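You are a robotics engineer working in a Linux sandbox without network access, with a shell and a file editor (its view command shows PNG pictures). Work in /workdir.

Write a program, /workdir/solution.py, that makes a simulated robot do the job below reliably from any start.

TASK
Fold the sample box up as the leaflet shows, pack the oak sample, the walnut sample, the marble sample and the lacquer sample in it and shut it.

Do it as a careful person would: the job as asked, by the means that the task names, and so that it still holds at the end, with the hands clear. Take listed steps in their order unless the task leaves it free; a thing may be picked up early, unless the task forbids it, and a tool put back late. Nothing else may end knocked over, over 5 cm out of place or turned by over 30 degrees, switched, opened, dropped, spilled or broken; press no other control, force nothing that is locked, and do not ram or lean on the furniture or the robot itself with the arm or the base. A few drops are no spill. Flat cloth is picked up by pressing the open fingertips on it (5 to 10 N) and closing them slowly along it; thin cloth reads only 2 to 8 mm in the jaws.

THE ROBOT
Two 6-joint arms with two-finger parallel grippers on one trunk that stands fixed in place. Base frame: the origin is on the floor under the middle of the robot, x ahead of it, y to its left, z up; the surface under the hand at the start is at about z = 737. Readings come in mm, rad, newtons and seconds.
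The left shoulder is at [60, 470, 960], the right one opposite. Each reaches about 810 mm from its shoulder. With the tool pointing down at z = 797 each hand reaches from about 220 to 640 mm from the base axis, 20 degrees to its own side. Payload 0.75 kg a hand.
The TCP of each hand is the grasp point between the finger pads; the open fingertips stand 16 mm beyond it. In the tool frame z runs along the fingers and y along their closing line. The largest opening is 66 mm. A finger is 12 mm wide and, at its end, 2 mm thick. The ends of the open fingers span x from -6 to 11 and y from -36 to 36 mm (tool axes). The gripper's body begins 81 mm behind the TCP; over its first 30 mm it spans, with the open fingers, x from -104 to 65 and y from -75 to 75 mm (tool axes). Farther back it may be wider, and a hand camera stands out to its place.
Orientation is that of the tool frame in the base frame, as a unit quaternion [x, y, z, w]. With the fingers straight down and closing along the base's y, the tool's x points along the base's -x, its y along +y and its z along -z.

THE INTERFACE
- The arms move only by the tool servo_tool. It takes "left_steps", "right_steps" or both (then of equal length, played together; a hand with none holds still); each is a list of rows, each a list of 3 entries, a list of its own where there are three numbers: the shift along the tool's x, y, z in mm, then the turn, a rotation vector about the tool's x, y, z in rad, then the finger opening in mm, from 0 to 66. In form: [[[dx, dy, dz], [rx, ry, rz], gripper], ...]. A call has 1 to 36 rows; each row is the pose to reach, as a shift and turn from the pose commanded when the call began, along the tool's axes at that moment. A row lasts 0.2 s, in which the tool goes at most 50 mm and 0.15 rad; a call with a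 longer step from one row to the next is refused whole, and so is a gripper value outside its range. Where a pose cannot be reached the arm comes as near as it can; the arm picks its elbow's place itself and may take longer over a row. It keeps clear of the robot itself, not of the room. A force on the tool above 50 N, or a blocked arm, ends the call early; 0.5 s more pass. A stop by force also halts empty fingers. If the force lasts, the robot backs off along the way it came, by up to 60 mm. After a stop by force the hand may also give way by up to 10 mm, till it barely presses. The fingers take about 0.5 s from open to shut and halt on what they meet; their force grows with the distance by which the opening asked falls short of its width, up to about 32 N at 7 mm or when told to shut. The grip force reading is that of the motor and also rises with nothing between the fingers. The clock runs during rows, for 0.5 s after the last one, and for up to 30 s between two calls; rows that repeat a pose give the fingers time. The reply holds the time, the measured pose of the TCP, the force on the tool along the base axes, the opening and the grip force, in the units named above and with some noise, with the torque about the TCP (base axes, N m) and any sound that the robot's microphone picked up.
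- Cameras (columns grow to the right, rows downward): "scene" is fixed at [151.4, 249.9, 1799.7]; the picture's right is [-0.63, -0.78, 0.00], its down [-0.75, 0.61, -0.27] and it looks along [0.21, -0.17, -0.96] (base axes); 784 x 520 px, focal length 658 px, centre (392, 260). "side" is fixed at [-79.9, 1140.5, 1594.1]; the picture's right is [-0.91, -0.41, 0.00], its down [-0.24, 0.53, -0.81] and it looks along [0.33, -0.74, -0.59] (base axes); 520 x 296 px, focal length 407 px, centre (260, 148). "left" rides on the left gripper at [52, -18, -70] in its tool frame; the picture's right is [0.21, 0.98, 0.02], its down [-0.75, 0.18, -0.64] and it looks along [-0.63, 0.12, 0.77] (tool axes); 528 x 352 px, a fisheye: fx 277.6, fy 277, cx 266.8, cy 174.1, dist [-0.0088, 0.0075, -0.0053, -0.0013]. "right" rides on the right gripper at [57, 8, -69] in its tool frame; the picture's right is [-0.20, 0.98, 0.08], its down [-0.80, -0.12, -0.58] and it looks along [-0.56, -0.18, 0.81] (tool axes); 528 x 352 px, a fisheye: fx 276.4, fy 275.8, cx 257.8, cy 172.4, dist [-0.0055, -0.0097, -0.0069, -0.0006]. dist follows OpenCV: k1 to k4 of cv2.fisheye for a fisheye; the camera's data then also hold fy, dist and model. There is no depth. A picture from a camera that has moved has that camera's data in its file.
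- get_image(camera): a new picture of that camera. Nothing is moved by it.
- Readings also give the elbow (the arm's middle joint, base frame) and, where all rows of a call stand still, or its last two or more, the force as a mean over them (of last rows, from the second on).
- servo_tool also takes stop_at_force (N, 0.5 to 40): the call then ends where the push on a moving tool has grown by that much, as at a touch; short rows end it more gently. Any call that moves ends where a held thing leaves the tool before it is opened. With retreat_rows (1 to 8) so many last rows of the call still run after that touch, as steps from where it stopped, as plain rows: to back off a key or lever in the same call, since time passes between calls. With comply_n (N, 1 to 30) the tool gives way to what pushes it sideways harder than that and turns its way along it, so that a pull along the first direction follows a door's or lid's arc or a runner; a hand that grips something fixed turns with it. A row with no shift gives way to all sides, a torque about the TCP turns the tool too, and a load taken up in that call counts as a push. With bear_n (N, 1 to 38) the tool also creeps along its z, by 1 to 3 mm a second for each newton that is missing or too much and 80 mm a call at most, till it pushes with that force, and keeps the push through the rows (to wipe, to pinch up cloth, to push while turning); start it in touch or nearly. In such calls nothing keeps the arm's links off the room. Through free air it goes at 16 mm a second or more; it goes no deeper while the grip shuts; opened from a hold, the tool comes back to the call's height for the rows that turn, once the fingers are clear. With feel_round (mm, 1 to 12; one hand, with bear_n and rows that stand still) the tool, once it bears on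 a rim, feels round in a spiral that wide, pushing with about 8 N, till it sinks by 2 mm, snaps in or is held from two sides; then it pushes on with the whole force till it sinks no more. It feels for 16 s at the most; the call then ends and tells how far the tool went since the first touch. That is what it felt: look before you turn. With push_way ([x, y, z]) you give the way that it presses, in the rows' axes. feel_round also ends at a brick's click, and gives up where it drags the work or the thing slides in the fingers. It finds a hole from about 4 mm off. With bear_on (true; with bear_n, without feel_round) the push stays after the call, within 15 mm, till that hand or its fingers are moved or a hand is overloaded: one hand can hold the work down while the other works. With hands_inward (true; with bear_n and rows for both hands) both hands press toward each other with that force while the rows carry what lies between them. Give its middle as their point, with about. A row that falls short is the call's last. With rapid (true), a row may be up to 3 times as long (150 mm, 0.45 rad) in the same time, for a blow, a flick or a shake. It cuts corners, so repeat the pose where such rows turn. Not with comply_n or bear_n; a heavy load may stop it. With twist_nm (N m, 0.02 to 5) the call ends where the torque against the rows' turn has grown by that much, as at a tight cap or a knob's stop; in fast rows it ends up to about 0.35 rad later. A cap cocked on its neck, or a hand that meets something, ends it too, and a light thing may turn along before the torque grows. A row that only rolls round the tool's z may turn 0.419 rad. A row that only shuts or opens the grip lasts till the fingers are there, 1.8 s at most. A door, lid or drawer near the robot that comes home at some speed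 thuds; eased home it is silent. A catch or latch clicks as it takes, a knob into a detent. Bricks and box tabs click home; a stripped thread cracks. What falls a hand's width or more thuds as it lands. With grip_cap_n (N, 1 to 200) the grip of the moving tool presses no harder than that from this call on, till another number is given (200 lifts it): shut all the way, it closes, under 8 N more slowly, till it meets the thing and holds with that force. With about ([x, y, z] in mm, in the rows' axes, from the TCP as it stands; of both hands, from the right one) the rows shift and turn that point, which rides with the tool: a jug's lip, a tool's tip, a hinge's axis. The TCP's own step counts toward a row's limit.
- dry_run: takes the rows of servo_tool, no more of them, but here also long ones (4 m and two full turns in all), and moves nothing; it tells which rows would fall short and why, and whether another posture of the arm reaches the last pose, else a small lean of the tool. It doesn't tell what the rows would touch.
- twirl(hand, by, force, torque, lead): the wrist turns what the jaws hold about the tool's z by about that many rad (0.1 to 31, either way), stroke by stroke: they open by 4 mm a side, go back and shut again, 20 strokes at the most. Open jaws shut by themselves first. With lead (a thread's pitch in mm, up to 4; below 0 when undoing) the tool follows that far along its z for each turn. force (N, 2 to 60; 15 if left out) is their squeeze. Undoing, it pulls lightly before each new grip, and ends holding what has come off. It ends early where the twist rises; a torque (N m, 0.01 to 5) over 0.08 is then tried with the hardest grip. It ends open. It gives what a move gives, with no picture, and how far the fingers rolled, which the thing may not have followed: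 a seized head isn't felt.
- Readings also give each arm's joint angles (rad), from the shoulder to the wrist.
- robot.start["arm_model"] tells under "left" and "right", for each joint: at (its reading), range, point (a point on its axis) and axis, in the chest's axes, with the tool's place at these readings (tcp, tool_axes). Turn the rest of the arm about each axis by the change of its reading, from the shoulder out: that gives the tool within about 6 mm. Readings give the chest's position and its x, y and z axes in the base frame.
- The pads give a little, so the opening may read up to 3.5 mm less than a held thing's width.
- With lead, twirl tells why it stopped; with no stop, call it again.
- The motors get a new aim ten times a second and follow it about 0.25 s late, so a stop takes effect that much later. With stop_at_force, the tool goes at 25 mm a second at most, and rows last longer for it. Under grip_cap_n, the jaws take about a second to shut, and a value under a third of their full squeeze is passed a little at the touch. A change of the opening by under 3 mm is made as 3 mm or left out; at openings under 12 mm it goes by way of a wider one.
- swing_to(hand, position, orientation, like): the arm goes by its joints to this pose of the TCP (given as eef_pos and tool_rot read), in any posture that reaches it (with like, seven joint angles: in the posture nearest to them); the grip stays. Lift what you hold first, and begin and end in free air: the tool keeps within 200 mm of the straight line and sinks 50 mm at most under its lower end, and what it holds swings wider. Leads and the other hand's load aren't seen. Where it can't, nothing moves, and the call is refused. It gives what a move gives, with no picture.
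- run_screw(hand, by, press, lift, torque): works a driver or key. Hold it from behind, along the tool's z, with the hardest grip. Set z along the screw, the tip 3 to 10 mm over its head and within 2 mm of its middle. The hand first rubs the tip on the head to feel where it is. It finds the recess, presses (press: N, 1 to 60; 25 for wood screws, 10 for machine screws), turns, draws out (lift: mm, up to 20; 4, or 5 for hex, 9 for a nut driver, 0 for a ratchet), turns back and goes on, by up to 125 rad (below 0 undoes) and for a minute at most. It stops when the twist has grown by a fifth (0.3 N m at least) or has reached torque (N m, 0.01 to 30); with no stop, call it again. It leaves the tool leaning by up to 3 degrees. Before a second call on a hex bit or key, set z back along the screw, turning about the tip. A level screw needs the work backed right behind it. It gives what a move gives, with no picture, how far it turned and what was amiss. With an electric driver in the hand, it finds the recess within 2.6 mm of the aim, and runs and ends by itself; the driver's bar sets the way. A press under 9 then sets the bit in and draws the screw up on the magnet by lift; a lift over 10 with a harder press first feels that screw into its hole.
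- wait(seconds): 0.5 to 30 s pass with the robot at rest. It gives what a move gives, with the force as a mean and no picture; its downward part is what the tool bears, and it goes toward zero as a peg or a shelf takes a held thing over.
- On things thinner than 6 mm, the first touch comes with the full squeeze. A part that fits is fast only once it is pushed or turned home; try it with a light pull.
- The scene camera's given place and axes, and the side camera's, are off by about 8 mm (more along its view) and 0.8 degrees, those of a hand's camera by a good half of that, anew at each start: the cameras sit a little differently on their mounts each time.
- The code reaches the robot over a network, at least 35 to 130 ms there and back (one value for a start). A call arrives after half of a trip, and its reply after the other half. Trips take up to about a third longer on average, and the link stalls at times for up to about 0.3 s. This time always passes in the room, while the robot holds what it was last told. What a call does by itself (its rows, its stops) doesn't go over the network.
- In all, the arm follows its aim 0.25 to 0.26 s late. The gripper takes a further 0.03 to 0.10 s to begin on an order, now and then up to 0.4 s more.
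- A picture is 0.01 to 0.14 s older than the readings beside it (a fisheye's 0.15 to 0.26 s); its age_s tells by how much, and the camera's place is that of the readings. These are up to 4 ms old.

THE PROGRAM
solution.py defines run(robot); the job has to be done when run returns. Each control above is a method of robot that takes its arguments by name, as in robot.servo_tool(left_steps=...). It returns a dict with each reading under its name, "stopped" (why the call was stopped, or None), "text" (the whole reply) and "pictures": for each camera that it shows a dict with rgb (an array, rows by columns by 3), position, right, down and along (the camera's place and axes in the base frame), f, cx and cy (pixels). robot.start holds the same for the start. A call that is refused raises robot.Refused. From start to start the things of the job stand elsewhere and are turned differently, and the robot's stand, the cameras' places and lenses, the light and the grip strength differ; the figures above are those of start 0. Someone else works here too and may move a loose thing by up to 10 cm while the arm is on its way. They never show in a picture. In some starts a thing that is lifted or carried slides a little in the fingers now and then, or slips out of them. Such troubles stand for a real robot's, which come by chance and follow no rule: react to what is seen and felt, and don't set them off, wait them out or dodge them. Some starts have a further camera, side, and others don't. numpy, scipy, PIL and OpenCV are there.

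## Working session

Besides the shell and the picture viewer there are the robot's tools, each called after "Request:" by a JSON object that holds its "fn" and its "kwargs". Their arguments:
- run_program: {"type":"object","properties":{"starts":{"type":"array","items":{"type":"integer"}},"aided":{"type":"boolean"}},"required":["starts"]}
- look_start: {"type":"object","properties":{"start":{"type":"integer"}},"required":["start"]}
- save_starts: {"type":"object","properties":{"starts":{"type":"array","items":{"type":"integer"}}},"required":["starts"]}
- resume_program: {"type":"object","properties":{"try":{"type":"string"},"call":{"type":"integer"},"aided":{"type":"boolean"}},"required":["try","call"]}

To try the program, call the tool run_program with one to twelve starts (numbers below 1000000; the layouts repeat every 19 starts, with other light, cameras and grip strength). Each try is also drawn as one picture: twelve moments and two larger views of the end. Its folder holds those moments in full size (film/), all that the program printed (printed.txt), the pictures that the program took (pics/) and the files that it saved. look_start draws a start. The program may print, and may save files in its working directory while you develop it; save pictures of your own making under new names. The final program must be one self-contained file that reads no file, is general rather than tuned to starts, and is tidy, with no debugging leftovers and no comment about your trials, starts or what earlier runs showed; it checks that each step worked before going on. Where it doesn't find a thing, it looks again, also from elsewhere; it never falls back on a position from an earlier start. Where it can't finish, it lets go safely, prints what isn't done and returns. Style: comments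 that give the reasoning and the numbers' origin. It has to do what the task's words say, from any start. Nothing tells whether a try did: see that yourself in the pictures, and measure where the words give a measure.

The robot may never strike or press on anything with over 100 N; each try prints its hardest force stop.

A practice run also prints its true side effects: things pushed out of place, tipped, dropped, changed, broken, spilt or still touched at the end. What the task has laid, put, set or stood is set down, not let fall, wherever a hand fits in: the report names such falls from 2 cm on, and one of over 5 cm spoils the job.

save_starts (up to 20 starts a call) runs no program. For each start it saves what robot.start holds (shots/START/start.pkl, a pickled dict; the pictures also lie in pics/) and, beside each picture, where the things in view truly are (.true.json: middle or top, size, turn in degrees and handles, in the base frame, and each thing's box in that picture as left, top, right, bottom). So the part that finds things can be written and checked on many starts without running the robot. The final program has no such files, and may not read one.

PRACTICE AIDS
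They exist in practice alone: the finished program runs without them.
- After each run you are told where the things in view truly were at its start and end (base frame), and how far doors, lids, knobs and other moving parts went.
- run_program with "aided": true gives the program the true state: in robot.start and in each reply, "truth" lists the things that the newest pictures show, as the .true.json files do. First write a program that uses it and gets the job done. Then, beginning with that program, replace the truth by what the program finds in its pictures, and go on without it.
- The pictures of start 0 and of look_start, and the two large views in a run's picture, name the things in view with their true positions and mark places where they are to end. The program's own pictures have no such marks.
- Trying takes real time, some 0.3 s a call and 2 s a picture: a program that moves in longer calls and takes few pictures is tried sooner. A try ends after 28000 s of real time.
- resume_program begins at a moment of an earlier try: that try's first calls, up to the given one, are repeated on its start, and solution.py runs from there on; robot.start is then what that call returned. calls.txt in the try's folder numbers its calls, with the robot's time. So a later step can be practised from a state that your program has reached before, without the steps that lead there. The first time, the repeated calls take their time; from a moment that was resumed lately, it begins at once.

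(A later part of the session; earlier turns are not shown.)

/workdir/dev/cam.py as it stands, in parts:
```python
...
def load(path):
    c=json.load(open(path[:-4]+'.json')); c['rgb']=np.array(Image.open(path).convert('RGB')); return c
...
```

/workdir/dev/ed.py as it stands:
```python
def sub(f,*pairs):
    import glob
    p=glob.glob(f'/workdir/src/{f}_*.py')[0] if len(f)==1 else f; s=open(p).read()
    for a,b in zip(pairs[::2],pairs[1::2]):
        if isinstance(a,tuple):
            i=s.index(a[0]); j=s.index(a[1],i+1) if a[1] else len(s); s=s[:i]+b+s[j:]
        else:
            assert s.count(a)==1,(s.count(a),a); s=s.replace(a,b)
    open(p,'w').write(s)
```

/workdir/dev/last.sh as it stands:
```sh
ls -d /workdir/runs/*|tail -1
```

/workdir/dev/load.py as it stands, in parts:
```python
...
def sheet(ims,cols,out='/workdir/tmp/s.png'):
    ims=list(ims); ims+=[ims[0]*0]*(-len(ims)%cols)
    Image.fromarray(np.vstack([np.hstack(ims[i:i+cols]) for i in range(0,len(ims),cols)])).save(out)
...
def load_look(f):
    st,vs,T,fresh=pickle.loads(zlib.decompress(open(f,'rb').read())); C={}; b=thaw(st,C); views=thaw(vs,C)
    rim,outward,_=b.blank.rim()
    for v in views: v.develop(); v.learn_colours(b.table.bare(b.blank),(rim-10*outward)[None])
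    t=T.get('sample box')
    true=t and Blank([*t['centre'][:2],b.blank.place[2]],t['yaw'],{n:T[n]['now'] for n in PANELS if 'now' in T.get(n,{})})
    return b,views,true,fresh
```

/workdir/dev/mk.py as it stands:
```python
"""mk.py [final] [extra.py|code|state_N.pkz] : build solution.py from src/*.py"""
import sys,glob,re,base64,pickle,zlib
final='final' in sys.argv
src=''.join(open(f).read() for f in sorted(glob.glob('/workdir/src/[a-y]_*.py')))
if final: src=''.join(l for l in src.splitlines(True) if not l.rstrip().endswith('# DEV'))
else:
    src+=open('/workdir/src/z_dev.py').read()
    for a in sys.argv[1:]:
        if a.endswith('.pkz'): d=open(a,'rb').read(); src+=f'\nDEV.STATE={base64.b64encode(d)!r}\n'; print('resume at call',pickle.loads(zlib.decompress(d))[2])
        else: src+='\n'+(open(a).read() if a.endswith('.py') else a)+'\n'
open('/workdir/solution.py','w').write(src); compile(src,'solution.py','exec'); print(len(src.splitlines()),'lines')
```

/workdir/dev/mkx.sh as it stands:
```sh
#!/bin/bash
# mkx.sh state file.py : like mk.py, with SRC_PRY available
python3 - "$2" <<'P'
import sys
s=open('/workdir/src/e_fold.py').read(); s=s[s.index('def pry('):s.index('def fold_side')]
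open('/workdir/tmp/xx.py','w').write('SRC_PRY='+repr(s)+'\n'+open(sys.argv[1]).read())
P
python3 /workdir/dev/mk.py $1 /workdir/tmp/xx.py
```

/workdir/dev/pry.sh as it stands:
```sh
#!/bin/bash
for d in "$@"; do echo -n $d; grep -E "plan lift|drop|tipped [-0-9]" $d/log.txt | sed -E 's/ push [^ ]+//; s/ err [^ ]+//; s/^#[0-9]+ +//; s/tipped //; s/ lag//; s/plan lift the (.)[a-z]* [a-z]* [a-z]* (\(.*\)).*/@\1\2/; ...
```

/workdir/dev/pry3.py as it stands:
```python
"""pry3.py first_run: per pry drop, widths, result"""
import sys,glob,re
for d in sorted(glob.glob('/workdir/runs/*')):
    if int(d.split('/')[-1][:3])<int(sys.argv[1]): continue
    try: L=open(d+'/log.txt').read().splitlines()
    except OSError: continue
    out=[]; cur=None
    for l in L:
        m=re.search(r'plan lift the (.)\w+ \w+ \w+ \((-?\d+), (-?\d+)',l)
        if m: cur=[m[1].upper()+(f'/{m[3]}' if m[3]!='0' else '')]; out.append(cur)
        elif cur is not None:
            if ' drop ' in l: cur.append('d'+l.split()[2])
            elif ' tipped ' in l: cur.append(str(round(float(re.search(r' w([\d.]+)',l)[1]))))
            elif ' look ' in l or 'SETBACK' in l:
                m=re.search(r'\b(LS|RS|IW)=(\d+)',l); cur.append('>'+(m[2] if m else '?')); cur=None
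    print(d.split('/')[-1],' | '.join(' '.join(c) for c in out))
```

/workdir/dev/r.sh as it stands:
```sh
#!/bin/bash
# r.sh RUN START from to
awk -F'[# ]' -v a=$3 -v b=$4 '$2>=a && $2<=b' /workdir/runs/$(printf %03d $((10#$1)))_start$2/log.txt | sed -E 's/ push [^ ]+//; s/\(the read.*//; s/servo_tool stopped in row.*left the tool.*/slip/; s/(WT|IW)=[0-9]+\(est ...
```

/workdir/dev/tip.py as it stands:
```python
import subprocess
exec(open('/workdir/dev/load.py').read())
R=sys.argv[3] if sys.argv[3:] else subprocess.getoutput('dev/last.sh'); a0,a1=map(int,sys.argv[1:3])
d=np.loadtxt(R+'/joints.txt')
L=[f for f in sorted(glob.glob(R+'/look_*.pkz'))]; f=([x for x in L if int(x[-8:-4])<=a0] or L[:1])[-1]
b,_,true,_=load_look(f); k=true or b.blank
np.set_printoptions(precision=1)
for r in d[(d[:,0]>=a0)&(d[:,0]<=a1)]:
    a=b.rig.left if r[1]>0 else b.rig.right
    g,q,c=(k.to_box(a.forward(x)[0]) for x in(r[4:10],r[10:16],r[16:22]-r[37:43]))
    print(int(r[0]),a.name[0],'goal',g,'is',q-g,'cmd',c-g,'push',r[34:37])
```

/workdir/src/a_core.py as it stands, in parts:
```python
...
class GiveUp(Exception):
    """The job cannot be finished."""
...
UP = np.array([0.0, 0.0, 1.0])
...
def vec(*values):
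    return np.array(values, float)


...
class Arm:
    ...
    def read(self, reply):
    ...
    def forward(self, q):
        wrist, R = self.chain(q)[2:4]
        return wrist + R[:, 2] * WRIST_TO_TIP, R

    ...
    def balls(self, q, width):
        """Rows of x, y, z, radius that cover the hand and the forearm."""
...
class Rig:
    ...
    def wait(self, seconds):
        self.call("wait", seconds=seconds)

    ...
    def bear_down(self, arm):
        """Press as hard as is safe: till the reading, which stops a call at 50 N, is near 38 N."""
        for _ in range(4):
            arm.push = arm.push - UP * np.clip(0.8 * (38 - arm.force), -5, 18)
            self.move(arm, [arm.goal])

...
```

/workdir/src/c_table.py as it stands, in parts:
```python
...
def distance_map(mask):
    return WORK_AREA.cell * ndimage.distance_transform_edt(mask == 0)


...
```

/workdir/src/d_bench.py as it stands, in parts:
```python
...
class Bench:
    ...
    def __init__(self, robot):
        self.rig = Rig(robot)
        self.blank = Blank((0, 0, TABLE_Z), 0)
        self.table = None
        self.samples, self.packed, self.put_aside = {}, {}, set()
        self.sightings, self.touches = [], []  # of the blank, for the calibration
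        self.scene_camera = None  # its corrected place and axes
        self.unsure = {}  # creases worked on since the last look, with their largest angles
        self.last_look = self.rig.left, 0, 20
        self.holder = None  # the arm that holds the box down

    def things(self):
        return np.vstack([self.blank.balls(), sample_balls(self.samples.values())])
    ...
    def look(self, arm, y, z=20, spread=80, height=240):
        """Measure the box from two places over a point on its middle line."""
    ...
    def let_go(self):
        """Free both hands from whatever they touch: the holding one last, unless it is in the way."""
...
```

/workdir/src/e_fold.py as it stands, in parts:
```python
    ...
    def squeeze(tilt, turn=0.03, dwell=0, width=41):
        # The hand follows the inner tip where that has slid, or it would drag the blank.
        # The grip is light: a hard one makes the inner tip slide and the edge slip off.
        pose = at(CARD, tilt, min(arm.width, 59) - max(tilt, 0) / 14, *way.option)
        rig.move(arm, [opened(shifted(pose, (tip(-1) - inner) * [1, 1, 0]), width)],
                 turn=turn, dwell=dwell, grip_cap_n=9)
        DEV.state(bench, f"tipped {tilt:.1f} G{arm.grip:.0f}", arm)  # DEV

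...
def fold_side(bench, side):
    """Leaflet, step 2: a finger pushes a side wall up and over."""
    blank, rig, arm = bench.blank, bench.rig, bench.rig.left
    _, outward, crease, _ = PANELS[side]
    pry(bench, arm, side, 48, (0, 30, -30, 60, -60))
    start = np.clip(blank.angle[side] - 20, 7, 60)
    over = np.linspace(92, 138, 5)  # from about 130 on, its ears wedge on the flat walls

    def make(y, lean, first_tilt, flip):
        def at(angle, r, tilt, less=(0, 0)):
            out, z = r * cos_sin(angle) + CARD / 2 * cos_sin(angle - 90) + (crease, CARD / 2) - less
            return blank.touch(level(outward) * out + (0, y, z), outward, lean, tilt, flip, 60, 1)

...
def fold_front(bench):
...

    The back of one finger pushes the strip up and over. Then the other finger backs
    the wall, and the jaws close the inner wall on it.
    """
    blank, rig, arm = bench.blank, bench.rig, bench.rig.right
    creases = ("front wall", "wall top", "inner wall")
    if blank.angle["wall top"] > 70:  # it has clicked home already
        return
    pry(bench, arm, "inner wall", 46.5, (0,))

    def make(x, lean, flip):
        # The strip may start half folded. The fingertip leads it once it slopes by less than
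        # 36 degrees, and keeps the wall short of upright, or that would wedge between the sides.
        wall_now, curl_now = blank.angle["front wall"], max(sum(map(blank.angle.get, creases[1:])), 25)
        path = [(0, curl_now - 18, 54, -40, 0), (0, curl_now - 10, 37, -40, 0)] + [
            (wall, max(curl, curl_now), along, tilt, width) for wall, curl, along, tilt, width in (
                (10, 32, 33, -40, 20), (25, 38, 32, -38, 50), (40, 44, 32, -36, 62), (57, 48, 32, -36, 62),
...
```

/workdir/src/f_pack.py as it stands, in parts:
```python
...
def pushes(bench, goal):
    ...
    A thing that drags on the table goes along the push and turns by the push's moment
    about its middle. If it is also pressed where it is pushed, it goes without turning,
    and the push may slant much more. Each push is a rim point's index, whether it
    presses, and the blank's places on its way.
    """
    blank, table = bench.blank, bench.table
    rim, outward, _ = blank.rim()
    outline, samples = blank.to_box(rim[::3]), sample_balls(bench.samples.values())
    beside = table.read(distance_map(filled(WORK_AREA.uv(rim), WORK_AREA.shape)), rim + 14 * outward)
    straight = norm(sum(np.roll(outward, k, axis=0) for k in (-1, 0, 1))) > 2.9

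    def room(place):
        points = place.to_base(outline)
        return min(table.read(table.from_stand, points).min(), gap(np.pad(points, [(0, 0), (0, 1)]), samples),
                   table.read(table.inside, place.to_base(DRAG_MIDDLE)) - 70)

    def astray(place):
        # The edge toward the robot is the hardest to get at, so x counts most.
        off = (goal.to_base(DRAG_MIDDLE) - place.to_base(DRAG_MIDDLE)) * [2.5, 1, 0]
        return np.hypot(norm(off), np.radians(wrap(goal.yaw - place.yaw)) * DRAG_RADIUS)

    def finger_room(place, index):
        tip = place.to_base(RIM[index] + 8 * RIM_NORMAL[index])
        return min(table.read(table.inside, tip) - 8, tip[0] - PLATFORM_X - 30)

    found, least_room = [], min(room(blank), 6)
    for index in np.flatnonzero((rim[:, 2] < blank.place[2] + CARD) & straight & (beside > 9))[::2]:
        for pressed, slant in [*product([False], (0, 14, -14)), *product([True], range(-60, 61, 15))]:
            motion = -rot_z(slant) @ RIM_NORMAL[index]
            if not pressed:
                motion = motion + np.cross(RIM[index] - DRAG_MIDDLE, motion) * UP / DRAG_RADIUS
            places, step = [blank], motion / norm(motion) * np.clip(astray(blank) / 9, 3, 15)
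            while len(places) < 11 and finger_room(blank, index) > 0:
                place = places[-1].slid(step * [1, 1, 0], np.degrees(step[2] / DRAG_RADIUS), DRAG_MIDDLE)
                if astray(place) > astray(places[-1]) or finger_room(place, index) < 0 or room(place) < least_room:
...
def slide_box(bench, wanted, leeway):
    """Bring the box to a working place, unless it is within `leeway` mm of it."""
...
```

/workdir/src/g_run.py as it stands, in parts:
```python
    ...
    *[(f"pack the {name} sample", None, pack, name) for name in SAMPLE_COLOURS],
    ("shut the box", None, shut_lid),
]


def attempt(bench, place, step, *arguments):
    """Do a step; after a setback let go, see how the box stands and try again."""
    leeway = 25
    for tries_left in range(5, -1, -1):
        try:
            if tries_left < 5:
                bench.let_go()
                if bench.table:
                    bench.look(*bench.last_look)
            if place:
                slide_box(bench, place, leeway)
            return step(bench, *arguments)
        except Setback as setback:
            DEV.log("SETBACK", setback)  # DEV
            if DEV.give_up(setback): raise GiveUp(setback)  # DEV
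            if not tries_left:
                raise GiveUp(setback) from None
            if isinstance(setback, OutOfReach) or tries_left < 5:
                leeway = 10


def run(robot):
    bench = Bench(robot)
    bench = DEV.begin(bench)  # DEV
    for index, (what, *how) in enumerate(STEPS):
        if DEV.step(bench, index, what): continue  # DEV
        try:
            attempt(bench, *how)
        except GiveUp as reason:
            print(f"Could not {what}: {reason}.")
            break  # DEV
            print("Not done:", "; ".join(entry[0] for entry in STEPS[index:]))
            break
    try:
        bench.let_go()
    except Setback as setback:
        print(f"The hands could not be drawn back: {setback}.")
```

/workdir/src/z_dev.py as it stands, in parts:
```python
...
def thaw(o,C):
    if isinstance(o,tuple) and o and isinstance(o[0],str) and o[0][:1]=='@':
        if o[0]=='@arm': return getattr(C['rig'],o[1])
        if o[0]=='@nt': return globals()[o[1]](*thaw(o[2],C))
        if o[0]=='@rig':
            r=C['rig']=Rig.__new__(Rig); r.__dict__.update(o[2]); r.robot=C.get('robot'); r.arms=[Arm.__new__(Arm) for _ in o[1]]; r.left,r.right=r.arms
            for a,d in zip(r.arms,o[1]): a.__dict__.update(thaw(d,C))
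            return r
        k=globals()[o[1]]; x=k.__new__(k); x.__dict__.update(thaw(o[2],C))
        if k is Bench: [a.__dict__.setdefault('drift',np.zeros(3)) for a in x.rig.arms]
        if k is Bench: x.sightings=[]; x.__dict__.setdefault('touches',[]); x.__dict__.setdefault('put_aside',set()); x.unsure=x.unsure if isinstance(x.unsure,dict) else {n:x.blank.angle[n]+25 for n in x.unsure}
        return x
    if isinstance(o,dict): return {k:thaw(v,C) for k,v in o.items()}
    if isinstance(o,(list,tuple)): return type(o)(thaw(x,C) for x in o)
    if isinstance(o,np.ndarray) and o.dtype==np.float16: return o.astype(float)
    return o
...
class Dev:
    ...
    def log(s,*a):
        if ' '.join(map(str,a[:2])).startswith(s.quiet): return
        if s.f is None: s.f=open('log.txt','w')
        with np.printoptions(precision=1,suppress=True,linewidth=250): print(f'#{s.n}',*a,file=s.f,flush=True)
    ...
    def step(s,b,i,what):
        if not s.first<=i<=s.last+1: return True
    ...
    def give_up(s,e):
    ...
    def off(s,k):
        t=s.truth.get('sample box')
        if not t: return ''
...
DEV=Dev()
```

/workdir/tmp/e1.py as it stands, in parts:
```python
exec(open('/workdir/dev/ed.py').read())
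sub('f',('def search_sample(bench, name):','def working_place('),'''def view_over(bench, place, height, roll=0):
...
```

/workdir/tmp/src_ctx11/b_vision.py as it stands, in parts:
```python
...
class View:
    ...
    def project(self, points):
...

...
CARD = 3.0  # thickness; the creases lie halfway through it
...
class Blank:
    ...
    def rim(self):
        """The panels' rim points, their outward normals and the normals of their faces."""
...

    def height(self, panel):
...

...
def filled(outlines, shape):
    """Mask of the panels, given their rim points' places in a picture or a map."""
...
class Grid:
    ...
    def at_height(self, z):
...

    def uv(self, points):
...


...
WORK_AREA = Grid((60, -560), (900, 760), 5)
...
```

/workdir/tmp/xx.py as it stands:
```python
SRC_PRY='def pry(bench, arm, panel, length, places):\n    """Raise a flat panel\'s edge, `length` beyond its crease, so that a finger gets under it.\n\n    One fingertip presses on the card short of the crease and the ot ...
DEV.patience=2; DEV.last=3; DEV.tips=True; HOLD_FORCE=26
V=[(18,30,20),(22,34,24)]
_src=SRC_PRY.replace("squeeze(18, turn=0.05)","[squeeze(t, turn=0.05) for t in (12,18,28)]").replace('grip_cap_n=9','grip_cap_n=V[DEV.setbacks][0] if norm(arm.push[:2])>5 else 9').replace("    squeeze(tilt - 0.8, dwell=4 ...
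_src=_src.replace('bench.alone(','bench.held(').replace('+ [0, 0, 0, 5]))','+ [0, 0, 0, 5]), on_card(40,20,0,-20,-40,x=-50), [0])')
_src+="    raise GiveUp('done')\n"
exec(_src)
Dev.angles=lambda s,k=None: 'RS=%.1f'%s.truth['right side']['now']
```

```bash
cd /workdir && dev/r.sh 113 13 400 500 | sed -E 's/tipped //; s/ lag//'
```

```text
#400 ===== 3 fold the right side t=0
#400 plan lift the right side left (60, 10, 1) 7 -13
#400 held lift the right side (60, 10, 1) 7 ((-50, 40, 2), 0, 50, 1, 24) 1 4 False
#413 look 0.99 [423. 65.] 1 err 2,2,1,0 RS=0.0
#420 drop 2.5 -2,1,0 w65.3 F20 err 2,2,1,0 RS=0.0 [143.6 55.7 5. ] [78.3 55.2 4.4]
#422 -1.3 G10 0,2,0 w61.6 F22 err 2,2,1,0 RS=0.9 [140.2 56. 2.6] [78.6 55.5 4.3]
#423 -3.3 G0 0,3,1 w61.0 F25 err 2,2,1,0 RS=-0.0 [139.6 56.8 1.4] [78.7 56.9 5. ]
#424 -2.3 G2 -1,3,0 w62.1 F24 err 2,2,1,0 RS=0.0 [139.7 58.2 1.6] [77.6 58.7 4.4]
#425 -2.1 G6 -1,3,0 w59.8 F20 err 4,1,1,-1 RS=0.1 [137.3 60.7 1.8] [77.6 60.8 4.3]
#426 2.0 G16 -7,8,-1 w55.7 F35 err 9,-1,1,-3 RS=2.5 [129.1 68.3 3.7] [73.5 66.6 4.2]
#427 12.0 G16 -8,7,-1 w55.4 F34 err 14,-3,1,-5 RS=13.3 [120.8 73.4 13. ] [66.1 71.2 4.2]
#428 18.0 G0 -12,4,-3 w38.6 F31 err 17,-4,1,-6 RS=0.1 [99. 73.3 14.4] [61.8 73.6 4.2]
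#429 28.0 G0 -3,3,1 w37.5 F31 err 19,-6,1,-7 RS=0.1 [91.8 75.6 21.7] [58.4 75.7 4.5]
#430 38.0 G0 1,3,2 w38.0 F30 err 19,-6,1,-7 RS=0.1 [88.7 78.5 28. ] [58.4 76.1 5.1]
#438 look 1.00 [406. 73.] 8 err 2,2,1,0 RS=0.1
#438 SETBACK the right side did not come up
#445 look 1.00 [405. 70.] 9 err 3,2,1,0 RS=0.1
#445 goal [404. 76. 733.7] 0
#445 plan blank left (-42, -1) 1 1
#455 pushed False [-92. 125.] to [414. 71.] 7 -1,0,0 w65.8 F9 err -38,9,1,-5 RS=0.1 [-16.1 120.6 14.8] [-81.4 121.8 6.1]
#460 look 0.73 [445. 70.] 14 err 1,3,1,0 RS=0.1
#460 goal [404. 76. 733.7] 0
#460 plan blank left (42, -1) 5 5
#468 pushed False [140. -49.] to [411. 64.] 7 0,-1,1 w65.8 F18 err 38,0,1,8 RS=0.1 [ 33.5 -61.2 12.2] [ 98.2 -69. 3.1]
#473 look 0.82 [410. 64.] 6 err 3,3,1,0 RS=0.1
#473 goal [404. 76. 733.7] 0
#474 plan blank right (0, -1) 28 28
#483 pushed False [ -56. -191.] to [407. 78.] 5 4,-2,0 w66.0 F9 err 3,-11,1,1 RS=0.1 [ -58.4 -111.5 9.7] [ -60.2 -176.8 0.5]
#488 look 0.69 [407. 80.] 5 err 2,3,1,0 RS=0.1
#488 goal [404. 76. 733.7] 0
#489 plan blank left (0, 1) 48 48
#497 pushed False [ 61. 336.] to [407. 71.] 2 -1,-1,1 w65.8 F11 err 4,14,1,2 RS=0.1 [ 73.9 323.3 0.2] [ 70.7 258.2 9. ]
```

```bash
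cd /workdir && cat > tmp/x1.py <<'E'
DEV.patience=2; DEV.last=3; DEV.tips=True
V=[(17,46,8),(20,50,8)]
_src=SRC_PRY.replace("squeeze(18, turn=0.05)","[squeeze(t, turn=0.015) for t in (10,14,18,28)]").replace('grip_cap_n=9','grip_cap_n=V[DEV.setbacks][0] if tilt>2 else 9').replace("    squeeze(tilt - 0.8, dwell=4)\n","    squeeze(tilt - 0.8, dwell=4)\n    arm.push=-V[DEV.setbacks][1]*UP-V[DEV.setbacks][2]*away\n    squeeze(1.5,dwell=1)\n    squeeze(3,dwell=3)\n").replace('spare = 7','spare = 4')
_src+="    raise GiveUp('done')\n"
exec(_src)
Dev.angles=lambda s,k=None: 'RS=%.1f'%s.truth['right side']['now']+' f'+str(np.round(s.force['left']))
E
dev/mkx.sh runs/108_start13/state_3.pkz tmp/x1.py
```

```text
resume at call 400
2584 lines
```

Request:
{"fn": "resume_program", "kwargs": {"try": "108_start13", "call": 400, "aided": true}}

```text
start 13: the program ran to its end; ended at 860 s after 27 calls; force stops 0; side effects: none; picture: runs/114_start13/film.png
truly, at the start (base frame, mm): sample box middle [481.0, 33.0, 735.0], turned 7.0 degrees; oak sample middle [460.0, -227.0, 742.0], turned -83.0 degrees; sample box inside top [480.0, 34.0, 736.0], turned 7.0 degrees; walnut sample middle [374.0, -199.0, 742.0], turned 96.0 degrees; marble sample middle [605.0, -163.0, 742.0], turned -25.0 degrees; lacquer sample middle [304.0, -123.0, 742.0], turned -31.0 degrees; sample box inner wall middle [500.0, -131.0, 735.0], turned to 0.0 degrees (shut 90.0, open 0.0); sample box left side middle [366.0, 19.0, 735.0], turned to -0.0 degrees (shut 90.0, open 0.0); sample box left back ear middle [353.0, 128.0, 735.0], turned to 0.0 degrees (shut 90.0, open 0.0); sample box wall top middle [497.0, -105.0, 735.0], turned to 0.0 degrees (shut 90.0, open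 0.0); sample box left front ear middle [379.0, -93.0, 735.0], turned to -0.0 degrees (shut 90.0, open 0.0); sample box front wall middle [494.0, -77.0, 735.0], turned to 0.0 degrees (shut 90.0, open 0.0); sample box back wall middle [467.0, 143.0, 735.0], turned to -0.0 degrees (shut 90.0, open 0.0); sample box left lid wing middle [350.0, 238.0, 735.0], turned to 0.0 degrees (shut 90.0, open 0.0); sample box right front ear middle [609.0, -65.0, 735.0], turned to 0.0 degrees (shut 90.0, open 0.0); sample box lid middle [455.0, 247.0, 735.0], turned to 0.0 degrees (shut 90.0, open 0.0)
truly, at the end (base frame, mm): sample box middle [391.0, 66.0, 735.0], turned 2.0 degrees; oak sample middle [509.0, -273.0, 742.0], turned -65.0 degrees; sample box inside top [391.0, 67.0, 736.0], turned 2.0 degrees; walnut sample middle [287.0, -293.0, 742.0], turned 128.0 degrees; marble sample middle [589.0, -320.0, 742.0], turned -74.0 degrees; lacquer sample middle [476.0, -354.0, 742.0], turned -73.0 degrees; sample box lid flap middle [378.0, 383.0, 735.0], turned to 0.0 degrees (shut 90.0, open 0.0); sample box left lid wing middle [276.0, 281.0, 735.0], turned to 0.0 degrees (shut 90.0, open 0.0); sample box lid middle [382.0, 282.0, 735.0], turned to 0.0 degrees (shut 90.0, open 0.0); sample box left back ear middle [290.0, 172.0, 758.0], turned to -1.0 degrees (shut 90.0, open 0.0); sample box right lid wing middle [487.0, 289.0, 735.0], turned to 0.0 degrees (shut 90.0, open 0.0); sample box back wall middle [386.0, 176.0, 735.0], turned to -0.0 degrees (shut 90.0, open 0.0); sample box right back ear middle [501.0, 181.0, 739.0], turned to 0.0 degrees (shut 90.0, open 0.0); sample box left side middle [295.0, 62.0, 758.0], turned to 79.8 degrees (shut 90.0, open 0.0);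 sample box inner wall middle [398.0, -99.0, 735.0], turned to 0.0 degrees (shut 90.0, open 0.0); sample box left front ear middle [299.0, -51.0, 758.0], turned to -1.0 degrees (shut 90.0, open 0.0)
truly, parts that move: sample box inner wall turns from 90 (shut) to 0 (open) degrees: 0 at the start, 0 to 0 on the way, 0 at the end; sample box left side turns from 90 (shut) to 0 (open) degrees: -0 at the start, -0 to 80 on the way, 79.8 at the end; sample box left back ear turns from 90 (shut) to 0 (open) degrees: 0 at the start, -1 to 0 on the way, -1 at the end; sample box wall top turns from 90 (shut) to 0 (open) degrees: 0 at the start, 0 to 0.1 on the way, 0.1 at the end; sample box left front ear turns from 90 (shut) to 0 (open) degrees: -0 at the start, -1 to -0 on the way, -1 at the end; sample box front wall turns from 90 (shut) to 0 (open) degrees: 0 at the start, 0 to 0.1 on the way, 0.1 at the end; sample box back wall turns from 90 (shut) to 0 (open) degrees: -0 at the start, -0 to 0.2 on the way, -0 at the end; sample box left lid wing turns from 90 (shut) to 0 (open) degrees: 0 at the start, 0 to 0 on the way, 0 at the end
Could not fold the right side: done.
```

```bash
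cd /workdir && dev/r.sh 114 13 400 500 | sed -E 's/tipped //; s/ lag//'
```

```text
#400 ===== 3 fold the right side t=0
#402 plan lift the right side left (60, 10, 1) 9 9
#407 drop 2.5 -2,1,0 w66.0 F18 err 5,5,1,0 RS=0.0 f[12. -6. 12.] [141.8 55.7 4.6] [75.8 55.1 4.4]
#409 -1.3 G9 1,1,1 w61.2 F19 err 4,5,1,0 RS=1.1 f[15. -9. 9.] [138.2 55.6 3.3] [77. 55. 4.5]
#410 -3.3 G0 0,2,1 w59.3 F34 err 6,5,1,0 RS=-0.0 f[-20. 13. 24.] [137.2 55.9 1.7] [78. 55.7 5.5]
#411 -2.3 G0 -3,1,0 w60.5 F21 err 6,5,1,0 RS=-0.0 f[13. -7. 14.] [136.7 56. 1.6] [76.3 55.9 4.6]
#412 -2.1 G7 -1,1,0 w58.0 F16 err 7,5,1,0 RS=0.1 f[ 9. -5. 12.] [135. 56.2 1.9] [77. 56.1 4.4]
#413 1.5 G8 -6,2,0 w56.8 F38 err 11,5,1,-1 RS=3.3 f[ 22. -10. 29.] [130.3 57.6 4.5] [73.6 57. 4.3]
#414 3.0 G16 -5,2,0 w56.6 F37 err 15,4,1,-1 RS=5.0 f[21. -9. 29.] [126.2 58.2 5.9] [69.6 57.6 4.2]
#415 10.0 G14 -6,3,-1 w56.1 F37 err 20,4,1,-1 RS=13.0 f[ 20. -10. 30.] [120.1 59.5 12.3] [64.6 58.7 4.2]
#416 14.0 G15 -6,3,0 w55.9 F36 err 25,3,1,-1 RS=17.4 f[18. -9. 30.] [114.1 60.6 16.4] [59.4 59.6 4.5]
#417 18.0 G16 -5,3,0 w55.2 F37 err 29,2,1,-1 RS=22.5 f[ 18. -10. 30.] [107.7 61.5 20.1] [54.9 60.7 4.3]
#418 28.0 G0 -8,3,-4 w38.2 F32 err 32,1,1,-1 RS=11.1 f[ 7. -5. 31.] [88.7 62.7 21.5] [54.6 62.4 4.2]
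#419 38.0 G0 -1,2,1 w36.8 F31 err 32,1,1,-1 RS=11.1 f[ 8. -1. 30.] [83.5 63.2 27.4] [54.4 62.6 4.8]
#426 look 0.99 [393. 68.] 2 err 2,2,1,0 RS=11.1 f[-14. 18. -3.]
```

```bash
cd /workdir && python3 - <<'E'
exec(open('/workdir/dev/ed.py').read())
sub('e',
'''def pry(bench, arm, panel, length, places):
    """Raise a flat panel's edge, `length` beyond its crease, so that a finger gets under it.

    One fingertip presses on the card short of the crease and the other draws the edge
    toward it; then the hand tips over with the edge.
    """''','''def pry(bench, arm, panel, length, places, height):
    """Raise a flat panel's edge, `length` beyond its crease, so that a finger gets under it.

    One fingertip presses on the card short of the crease and the other draws the edge
    toward it; then the hand tips over with the edge. A light grip does best, as a hard
    one makes the inner tip slide. But smooth card needs a firm one, so the tries alternate.
    """''',
'''    if blank.height(panel) > 12:
        return
''','''    if blank.height(panel) > height:
        return
''',
'''    def squeeze(tilt, turn=0.03, dwell=0, width=41):
        # The hand follows the inner tip where that has slid, or it would drag the blank.
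        # The grip is light: a hard one makes the inner tip slide and the edge slip off.
''','''    def squeeze(tilt, turn=0.03, dwell=0, width=41, grip=9):
        # The hand follows the inner tip where that has slid, or it would drag the blank.
''','grip_cap_n=9)','grip_cap_n=grip)',
'''    squeeze(18, turn=0.05)
    squeeze(38, turn=0.07)
    rig.wait(5)
''','''    if bench.setbacks % 2:
        squeeze(2)
        arm.push = arm.push - 4 * away
        rig.bear_down(arm)
        squeeze(18, turn=0.015, grip=16)
        squeeze(38, grip=12)
    else:
        squeeze(18, turn=0.05)
        squeeze(38, turn=0.07)
    rig.wait(5)
''',
'if blank.height(panel) <= 12:','if blank.height(panel) <= height:',
'(0, 30, -30, 60, -60))','(0, 30, -30, 60, -60), 16)',
'46.5, (0,))','46.5, (0,), 12)','spare = 7 ','spare = 6 ')
sub('d','''        self.holder = None  # the arm that holds the box down
''','''        self.holder = None  # the arm that holds the box down
        self.setbacks = 0  # in the present step
''')
sub('g',('''    leeway = 25
''','''def run('''),'''    leeway = 25
    for bench.setbacks in range(TRIES):
        try:
            if bench.setbacks:
                bench.let_go()
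                if bench.table:
                    bench.look(*bench.last_look)
            if place:
                slide_box(bench, place, leeway)
            return step(bench, *arguments)
        except Setback as setback:
            DEV.log("SETBACK", setback)  # DEV
            if DEV.give_up(setback): raise GiveUp(setback)  # DEV
            if bench.setbacks == TRIES - 1:
                raise GiveUp(setback) from None
            leeway = 10 if isinstance(setback, OutOfReach) or bench.setbacks % 3 == 2 else 25


''','''    ("shut the box", None, shut_lid),
]
''','''    ("shut the box", None, shut_lid),
]
TRIES = 9
''')
sub('f','''    beside = table.read(distance_map(filled(WORK_AREA.uv(rim), WORK_AREA.shape)), rim + 14 * outward)
''','''    beside = table.read(distance_map(filled(WORK_AREA.uv(rim), WORK_AREA.shape)), rim + 14 * outward)
    raised = rim[:, 2] > blank.place[2] + CARD
    from_raised = cdist((rim + 7 * outward)[:, :2], rim[raised, :2]).min(axis=1, initial=np.inf)
''','np.flatnonzero((rim[:, 2] < blank.place[2] + CARD) & straight & (beside > 9))','np.flatnonzero(straight & (beside > 9) & (from_raised > 22))')
sub('src/z_dev.py',"x.__dict__.setdefault('touches',[]);","x.__dict__.setdefault('touches',[]); x.setbacks=0;")
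E
grep -n "def rim" -A16 src/b_vision.py | sed -n '/def rim(self/,$p'; python3 dev/mk.py runs/108_start13/state_2.pkz "DEV.patience=9"
```

```text
217:    def rim(self):
218-        """The panels' rim points, their outward normals and the normals of their faces."""
219-        frames = self.frames()
220-        R, shift = (np.array([frames[name][k] for name in PANELS])[RIM_OWNER] for k in (0, 1))
221-        return (np.einsum("nij,nj->ni", R, RIM) + shift,
222-                np.einsum("nij,nj->ni", R, RIM_NORMAL), R[:, :, 2])
223-
224-    def height(self, panel):
225-        return self.rim()[0][RIM_OWNER == list(PANELS).index(panel), 2].max() - self.place[2]
226-
227-    def balls(self):
228-        """Small balls along the edges and across the faces of what stands off the table."""
229-        rim = self.rim()[0]
230-        lid = rim[RIM_OWNER == list(PANELS).index("lid")]
231-        points = np.vstack([rim[::2], (lid[::6] + lid.mean(axis=0)) / 2])
232-        points = points[points[:, 2] > self.place[2] + 10]
233-        return np.column_stack([points, np.full(len(points), CARD / 2)])
resume at call 199
2587 lines
```

Request:
{"fn": "resume_program", "kwargs": {"try": "108_start13", "call": 199, "aided": true}}

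```text
start 13: the program ran to its end; ended at 2352 s after 869 calls; force stops 2, the hardest at 56 N; side effects: none; picture: runs/115_start13/film.png
truly, at the start (base frame, mm): sample box middle [481.0, 33.0, 735.0], turned 7.0 degrees; oak sample middle [460.0, -227.0, 742.0], turned -83.0 degrees; sample box inside top [480.0, 34.0, 736.0], turned 7.0 degrees; walnut sample middle [374.0, -199.0, 742.0], turned 96.0 degrees; marble sample middle [605.0, -163.0, 742.0], turned -25.0 degrees; lacquer sample middle [304.0, -123.0, 742.0], turned -31.0 degrees; sample box inner wall middle [500.0, -131.0, 735.0], turned to 0.0 degrees (shut 90.0, open 0.0); sample box left side middle [366.0, 19.0, 735.0], turned to -0.0 degrees (shut 90.0, open 0.0); sample box left back ear middle [353.0, 128.0, 735.0], turned to 0.0 degrees (shut 90.0, open 0.0); sample box wall top middle [497.0, -105.0, 735.0], turned to 0.0 degrees (shut 90.0, open 0.0); sample box left front ear middle [379.0, -93.0, 735.0], turned to -0.0 degrees (shut 90.0, open 0.0); sample box front wall middle [494.0, -77.0, 735.0], turned to 0.0 degrees (shut 90.0, open 0.0); sample box back wall middle [467.0, 143.0, 735.0], turned to -0.0 degrees (shut 90.0, open 0.0); sample box left lid wing middle [350.0, 238.0, 735.0], turned to 0.0 degrees (shut 90.0, open 0.0); sample box right front ear middle [609.0, -65.0, 735.0], turned to 0.0 degrees (shut 90.0, open 0.0); sample box lid middle [455.0, 247.0, 735.0], turned to 0.0 degrees (shut 90.0, open 0.0)
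truly, at the end (base frame, mm): sample box middle [399.0, -39.0, 735.0], turned 1.0 degrees; oak sample middle [433.0, 1.0, 745.0], turned 1.0 degrees; sample box inside top [399.0, -37.0, 736.0], turned 1.0 degrees; walnut sample middle [365.0, -3.0, 745.0], turned -178.0 degrees; marble sample middle [435.0, -74.0, 745.0], turned 2.0 degrees; lacquer sample middle [369.0, -73.0, 745.0], turned 0.0 degrees; sample box left front ear middle [339.0, -124.0, 759.0], turned to 89.6 degrees (shut 90.0, open 0.0); sample box wall top middle [401.0, -122.0, 782.0], turned to 93.8 degrees (shut 90.0, open 0.0); sample box front wall middle [401.0, -126.0, 759.0], turned to 89.4 degrees (shut 90.0, open 0.0); sample box inner wall middle [401.0, -119.0, 759.0], turned to 85.4 degrees (shut 90.0, open 0.0); sample box lid flap middle [401.0, -114.0, 762.0], turned to 86.8 degrees (shut 90.0, open 0.0); sample box right front ear middle [464.0, -121.0, 759.0], turned to 89.6 degrees (shut 90.0, open 0.0); sample box left back ear middle [333.0, 43.0, 759.0], turned to 89.4 degrees (shut 90.0, open 0.0); sample box left side middle [308.0, -41.0, 759.0], turned to 89.7 degrees (shut 90.0, open 0.0); sample box left lid wing middle [313.0, -37.0, 764.0], turned to 93.3 degrees (shut 90.0, open 0.0); sample box back wall middle [397.0, 49.0, 759.0], turned to 87.4 degrees (shut 90.0, open 0.0)
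truly, parts that move: sample box inner wall turns from 90 (shut) to 0 (open) degrees: 0 at the start, -0.2 to 108.9 on the way, 85.4 at the end; sample box left side turns from 90 (shut) to 0 (open) degrees: -0 at the start, -0 to 134.3 on the way, 89.7 at the end; sample box left back ear turns from 90 (shut) to 0 (open) degrees: 0 at the start, -0.3 to 153.6 on the way, 89.4 at the end; sample box wall top turns from 90 (shut) to 0 (open) degrees: 0 at the start, 0 to 94 on the way, 93.8 at the end; sample box left front ear turns from 90 (shut) to 0 (open) degrees: -0 at the start, -0.4 to 143.6 on the way, 89.6 at the end; sample box front wall turns from 90 (shut) to 0 (open) degrees: 0 at the start, -0.1 to 94.1 on the way, 89.4 at the end; sample box back wall turns from 90 (shut) to 0 (open) degrees: -0 at the start, -1.8 to 90.6 on the way, 87.4 at the end; sample box left lid wing turns from 90 (shut) to 0 (open) degrees: 0 at the start, 0 to 157.1 on the way, 93.3 at the end
```

```bash
cd /workdir && python3 dev/sum.py 115; python3 dev/pry3.py 115; dev/r.sh 108 8 228 282 | sed -E 's/ err [^ ]+//' | cut -c1-100; python3 dev/tip.py 233 238 runs/108_start8;  python3 dev/tip.py 249 254 runs/108_start8
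```

```text
## 115_start13 last step 18 pushes 9 maxerr 4 
  [2]#218 the left side did not come up 
  [2]#239 the left arm was stopped:  at 50 N  
  [2]#303 the left side did not come up 
  [2]#340 the left arm was stopped:  at 56 N  
  [2]#398 the left side stands at 29 degrees 
  [2]#484 the left side stands at 27 degrees 
  [2]#525 the left side stands at 30 degrees LS134 
  [3]#580 the right side did not come up RS135 RBE156 LBE154 RFE144 LFE144 [9]tight-4 rWT91 RW151 LW155 FL112 bFL110 fL93
115_start13 L d8.3 53 53 53 52 43 41 >? | L d7.9 55 52 55 46 45 39 >? | L d8.0 55 54 53 53 40 38 >? | L d7.6 56 55 55 55 55 54 45 >? | R/10 d2.7 58 56 58 56 42 41 >? | R/5 d2.6 61 59 61 59 58 57 54 >24 | I d2.7 54 52 52 52 51 48 >8
#230 look 1.00 [415. 70.] 8 LS=81
#230 ===== 3 fold the right side t=444
#232 plan lift the right side left (60, 0, 1) 15 15
#237 SETBACK something is in the left hand's way
#244 look 1.00 [414. 69.] 8 
#244 plan lift the right side left (60, 0, 1) 15 15
#251 drop -10.5 lag -1,-2,0 w66.0 F23 
#254 !! servo_tool stopped in row 5 (left hand): the force on the tool passed its limit at 50 N 
#254 SETBACK the left arm was stopped: stopped in row 5 (left hand): the force on the tool passed it
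#262 look 0.99 [414. 69.] 8 
#262 plan lift the right side left (60, 0, 1) 16 16
#267 drop 2.8 lag -5,0,-1 w66.0 F17 
#269 tipped -1.5 G6 lag -3,0,0 w62.6 F19 
#270 tipped -3.5 G0 lag -1,0,0 w60.0 F26 
#271 tipped -2.5 G0 lag -4,0,0 w60.2 F16 
#272 tipped -2.3 G8 lag -3,0,0 w57.1 F17 
#273 tipped 18.0 G8 lag -5,0,0 w55.8 F21 RS=24
#274 tipped 38.0 G5 lag -4,-1,1 w52.0 F15 RS=47
#281 look 0.97 [409. 69.] 9 RS=19
#281 held fold the right side (25, 20, -8, 1) 21 ((np.float64(-14.0), -40, 2), 0, 28, 1, 66.0) 20 21

233 l goal [115.6  59.2  73.7] is [0.9 0.5 0.2] cmd [ -4.4   3.  -14.2] push [0. 0. 0.]
234 l goal [115.6  59.2  13.7] is [ 0.3 -1.5  6.3] cmd [ -6.6   3.2 -14.1] push [0. 0. 0.]
235 l goal [115.6  59.2  13.7] is [ 0.3 -2.7  6. ] cmd [ -1.3   3.2 -13.3] push [0. 0. 0.]
236 l goal [115.6  59.2  13.7] is [ 0.4 -3.4  6.1] cmd [ -1.6   4.9 -16.9] push [0. 0. 0.]
237 l goal [115.6  59.2  13.7] is [ 0.8 -3.3  5.7] cmd [ -4.8  10.6 -24.3] push [0. 0. 0.]
238 l goal [116.4  55.9  21.5] is [-0.1 -0.5  0.8] cmd [ 3.  -5.4 15.1] push [0. 0. 0.]
249 l goal [114.9  58.5  13.9] is [ 0.4 -2.1  5.5] cmd [ -3.9   6.8 -20.6] push [0. 0. 0.]
250 l goal [114.9  58.5   3.9] is [ 3.  -5.3 12.7] cmd [-12.9  17.3 -48.3] push [ -0.  -0. -21.]
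251 l goal [115.2  58.5   3.5] is [-1.1 -1.8 -0.2] cmd [-11.   11.8 -27. ] push [ -0.  -0. -21.]
252 l goal [115.2  58.5  13.5] is [ -2.9   3.5 -10.1] cmd [-1.5  2.6 -1.4] push [0. 0. 0.]
253 l goal [117.9  58.4  13.9] is [-5.3 -1.6 -3.1] cmd [ -4.1   7.8 -22.9] push [0. 0. 0.]
```

```bash
cd /workdir && dev/r.sh 115 13 226 240 | sed -E 's/ err [^ ]+//; s/tipped //' | cut -c1-100; dev/r.sh 115 13 333 400 | grep -v "goal\|plan" | sed -E 's/tipped //' | cut -c1-120;  dev/r.sh 115 13 455 560 | grep  "held\|over\|look" | cut -c1-110; python3 dev/tip.py 387 392 runs/115_start13
```

```text
#227 drop 7.9 lag 0,3,0 w65.5 F25 
#229 -1.7 G9 lag 0,1,-1 w55.2 F24 
#230 -3.7 G0 lag -1,2,0 w52.2 F14 
#231 -2.7 G0 lag 2,5,0 w55.2 F8 
#232 -2.5 G9 lag 2,3,-1 w45.5 F12 
#233 2.0 G8 lag 2,2,-1 w45.3 F22 LS=4
#238 18.0 G0 lag 4,1,-2 w38.6 F43 LS=0
#239 !! servo_tool stopped in row 10 (left hand): the force on the tool passed its limit at 50 N 
#239 SETBACK the left arm was stopped: stopped in row 10 (left hand): the force on the tool passed i

#337 18.0 G16 lag 5,0,-1 w53.6 F41 err -10,8,1,0 LS=23
#338 38.0 G10 lag 8,-1,-2 w45.1 F46 err -25,12,1,0 LS=39
#340 !! servo_tool stopped in row 2 (left hand): the force on the tool passed its limit at 56 N 
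#340 SETBACK the left arm was stopped: stopped in row 2 (left hand): the force on the tool passed its limit at 56 N 
#349 look 0.99 [437. 65.] 2 err 3,2,1,0 LS=17
#363 pushed True [ 133. -131.] to [406. 80.] 2 lag 2,-3,0 w22.1 F13 err 29,-16,1,2 
#369 look 0.99 [407. 84.] -1 err 2,3,1,0 
#369 held fold the left side (25, 0, -8, -1) 17 ((np.float64(14.0), -40, 2), 0, 50, 1, 66.0) 9 17 False
#378 look 0.99 [409. 84.] -1 err 2,2,1,0 
#388 over lag -1,5,-5 w60.0 F12 err -50,10,1,14 LS=48
#398 look 0.97 [462. 76.] -15 err 2,3,1,0 LS=26
#398 SETBACK the left side stands at 29 degrees

#460 look 0.99 [403. 72.] -3 err 3,3,1,0 
#460 held fold the left side (25, 0, -8, -1) 15 ((np.float64(14.0), -40, 2), 0, 50, 1, 66.0) 9 15 False
#470 look 0.99 [404. 73.] -4 err 2,2,1,0 
#477 over lag 2,4,-1 w59.8 F8 err -18,0,1,5 
#484 look 0.99 [425. 75.] -8 err 2,3,1,1 
#491 look 1.00 [425. 75.] -8 err 2,3,1,1 
#504 look 1.00 [408. 74.] 0 err 3,2,1,0 
#504 held fold the left side (25, 0, -8, -1) 17 ((np.float64(14.0), -40, 2), 0, 50, 1, 66.0) 9 17 False
#512 look 0.99 [408. 74.] 0 err 3,2,1,0 
#518 over lag 1,4,-3 w59.8 F8 err -12,2,1,1 
#525 look 0.99 [423. 76.] 0 err 3,4,1,1 LS=26(est 30)
#532 look 0.99 [423. 75.] 0 err 3,3,1,1 LS=26(est 30)
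#532 held fold the left side (25, -20, -8, -1) 27 ((np.float64(14.0), -40, 2), 0, 28, 1, 66.0) 28 25 False
#544 look 0.99 [425. 77.] -1 err 3,2,1,0 LS=26(est 30)
#551 over lag -3,0,-1 w60.5 F15 err 1,2,1,0 LS=134
#560 look 0.98 [427. 78.] -1 err 3,3,0,0 LS=80
387 l goal [-32.8  27.2  27.3] is [-1.4  5.2 -5. ] cmd [  0.2   4.9 -10.3] push [ 1.9 -0.  -2.8]
388 l goal [-32.8  27.2  27.3] is [-1.4  5.2 -5. ] cmd [-0.9  3.9 -9.4] push [ 0.6 -0.  -1.3]
390 l goal [-90.1  26.8  28.8] is [ 0.3  0.7 -0.2] cmd [-0.7 -1.   6.7] push [0. 0. 0.]
391 l goal [-90.1  26.8  73.8] is [-1.   0.6 -1. ] cmd [ 1.2 -3.8 10. ] push [0. 0. 0.]
```

```bash
cd /workdir && sed -n '/^class Table/,/^Sample/p' src/c_table.py; ls runs/108_start8/pics | awk -F_ '$1>225 && $1<275' | grep png | tr '\n' ' '
```

```text
class Table:
    """Where the table's top is, and what stands on it besides the blank and the samples."""

    def __init__(self, views, blank):
        grid = WORK_AREA
        self.z = blank.place[2]
        things = merged(views, grid, [self.z])
        covered = ndimage.binary_dilation(filled(grid.uv(blank.rim()[0]), grid.shape))
        bare = ndimage.binary_opening(things < -0.3, iterations=2)
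        bare &= largest_part(bare | ndimage.binary_dilation(covered, iterations=2))
        top = np.zeros(grid.shape, np.uint8)
        cv2.fillConvexPoly(top, cv2.convexHull(np.argwhere(bare | covered)[:, ::-1].astype(np.int32)), 1)
        # Distance from the table's edge, negative beyond it.
        self.inside = distance_map(1 - top) - distance_map(top)
        # Whatever is wider than two samples is the leaflet's stand.
        stand = ndimage.binary_closing(things > 0.3, iterations=1) & (top > 0) & ~covered
        stand &= ndimage.binary_dilation(ndimage.binary_erosion(stand, iterations=10),
                                         np.ones((3, 3)), iterations=14)
        stand = ndimage.binary_fill_holes(stand)
        stand[-1, -1] = True  # so that distances exist even without a stand
        self.from_stand = distance_map(stand)
        # It rises by 265 mm over 193 mm from its foot, the longest edge that faces the robot.
        spots = grid.xy[stand]
        depths = [spots @ cos_sin(bearing(spots.mean(axis=0)) + turn) for turn in range(-60, 61, 2)]
        depth = max((depth - depth.min() for depth in depths), key=lambda depth: (depth < 15).sum())
        chosen = (np.argwhere(stand) % 4 == 0).all(axis=1) & (depth < 193) & (spots[:, 0] < 760)
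        self.obstacles = vec(*[(*spot, self.z + z, 14) for spot, top in zip(spots[chosen], 1.4 * depth[chosen])
                               for z in np.arange(top - 12, -13, -60)[:2]]).reshape(-1, 4)

    def bare(self, blank):
        """Points of the top that neither the blank nor the stand cover."""
        covered = filled(WORK_AREA.uv(blank.rim()[0]), WORK_AREA.shape)
        return WORK_AREA.at_height(self.z)[(self.inside > 5) & (self.from_stand > 10) & (covered == 0)][None]

    @staticmethod
    def read(distances, points):
        cells = np.round(WORK_AREA.uv(points)[..., ::-1]).astype(int)
        cells = np.clip(cells, 0, np.subtract(WORK_AREA.shape, 1))
        return distances[cells[..., 0], cells[..., 1]]


# `yaw` is the bearing of a sample's short sides, along which the jaws close on it.
Sample = namedtuple("Sample", "p yaw size colour score")
237_left.png 239_left.png 247_left.png 250_left.png 265_left.png 268_left.png 
```

```bash
cd /workdir && python3 dev/tip.py 370 376 runs/115_start13 | grep " r " | tail -2; python3 dev/tip.py 533 543 runs/115_start13 | grep " r " | tail -1; python3 - <<'E'
exec(open('/workdir/dev/load.py').read())
b,views,true,_=load_look('/workdir/runs/108_start8/look_0244.pkz')
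J=np.loadtxt('/workdir/runs/108_start8/joints.txt'); r=J[J[:,0]==236][0]; a=b.rig.left
B=a.balls(r[10:16],66); O=b.rig.obstacles; D=cdist(B[:,:3],O[:,:3])-B[:,3:]-O[:,3]
print(D.min(1).round()); p,R=a.forward(r[10:16]); print('tips',p+33*R[:,1],p-33*R[:,1],b.table.read(b.table.from_stand,vec(p+33*R[:,1],p-33*R[:,1])))
print({n:s.p.round() for n,s in b.samples.items()})
ims=[]
for v in views:
    im=v.rgb.copy(); S=WORK_AREA.at_height(b.table.z)[(b.table.from_stand>0)&(b.table.from_stand<6)]
    for u in v.project(S): cv2.circle(im,tuple(np.round(np.clip(u,-999,999)).astype(int).tolist()),0,(255,0,255),-1)
    for u in v.project(vec(p+33*R[:,1],p-33*R[:,1])): cv2.circle(im,tuple(np.round(u).astype(int).tolist()),2,(0,255,0),-1)
    ims.append(im)
sheet(ims,2)
E
```

```text
372 r goal [ 16.2 -33.1  16.6] is [-0.1  1.  -0.1] cmd [ -3.2  -0.9 -11.9] push [0. 0. 0.]
373 r goal [ 16.2 -33.1   6.6] is [0.9 0.2 3. ] cmd [-13.8 -16.9 -48.6] push [ -0.  -0. -22.]
539 r goal [ 17.4 -31.8   4.8] is [-0.3 -2.1 -0.6] cmd [-12.8 -18.6 -47.3] push [ -0.  -0. -22.]
[ 23.  83.  12.  80.  10.  81.  11.  86. 108.  78.  45.  15.  60.  75.  86.  61.  76.  87. 120. 165. 210. 256. 302. 347.]
tips [551.23 147.57 746.04] [486.55 137.01 753.84] [36.41 89.  ]
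{'oak': array([ 510., -270.,  731.]), 'walnut': array([ 480., -350.,  731.]), 'marble': array([ 590., -320.,  731.]), 'lacquer': array([ 260., -270.,  731.])}
```

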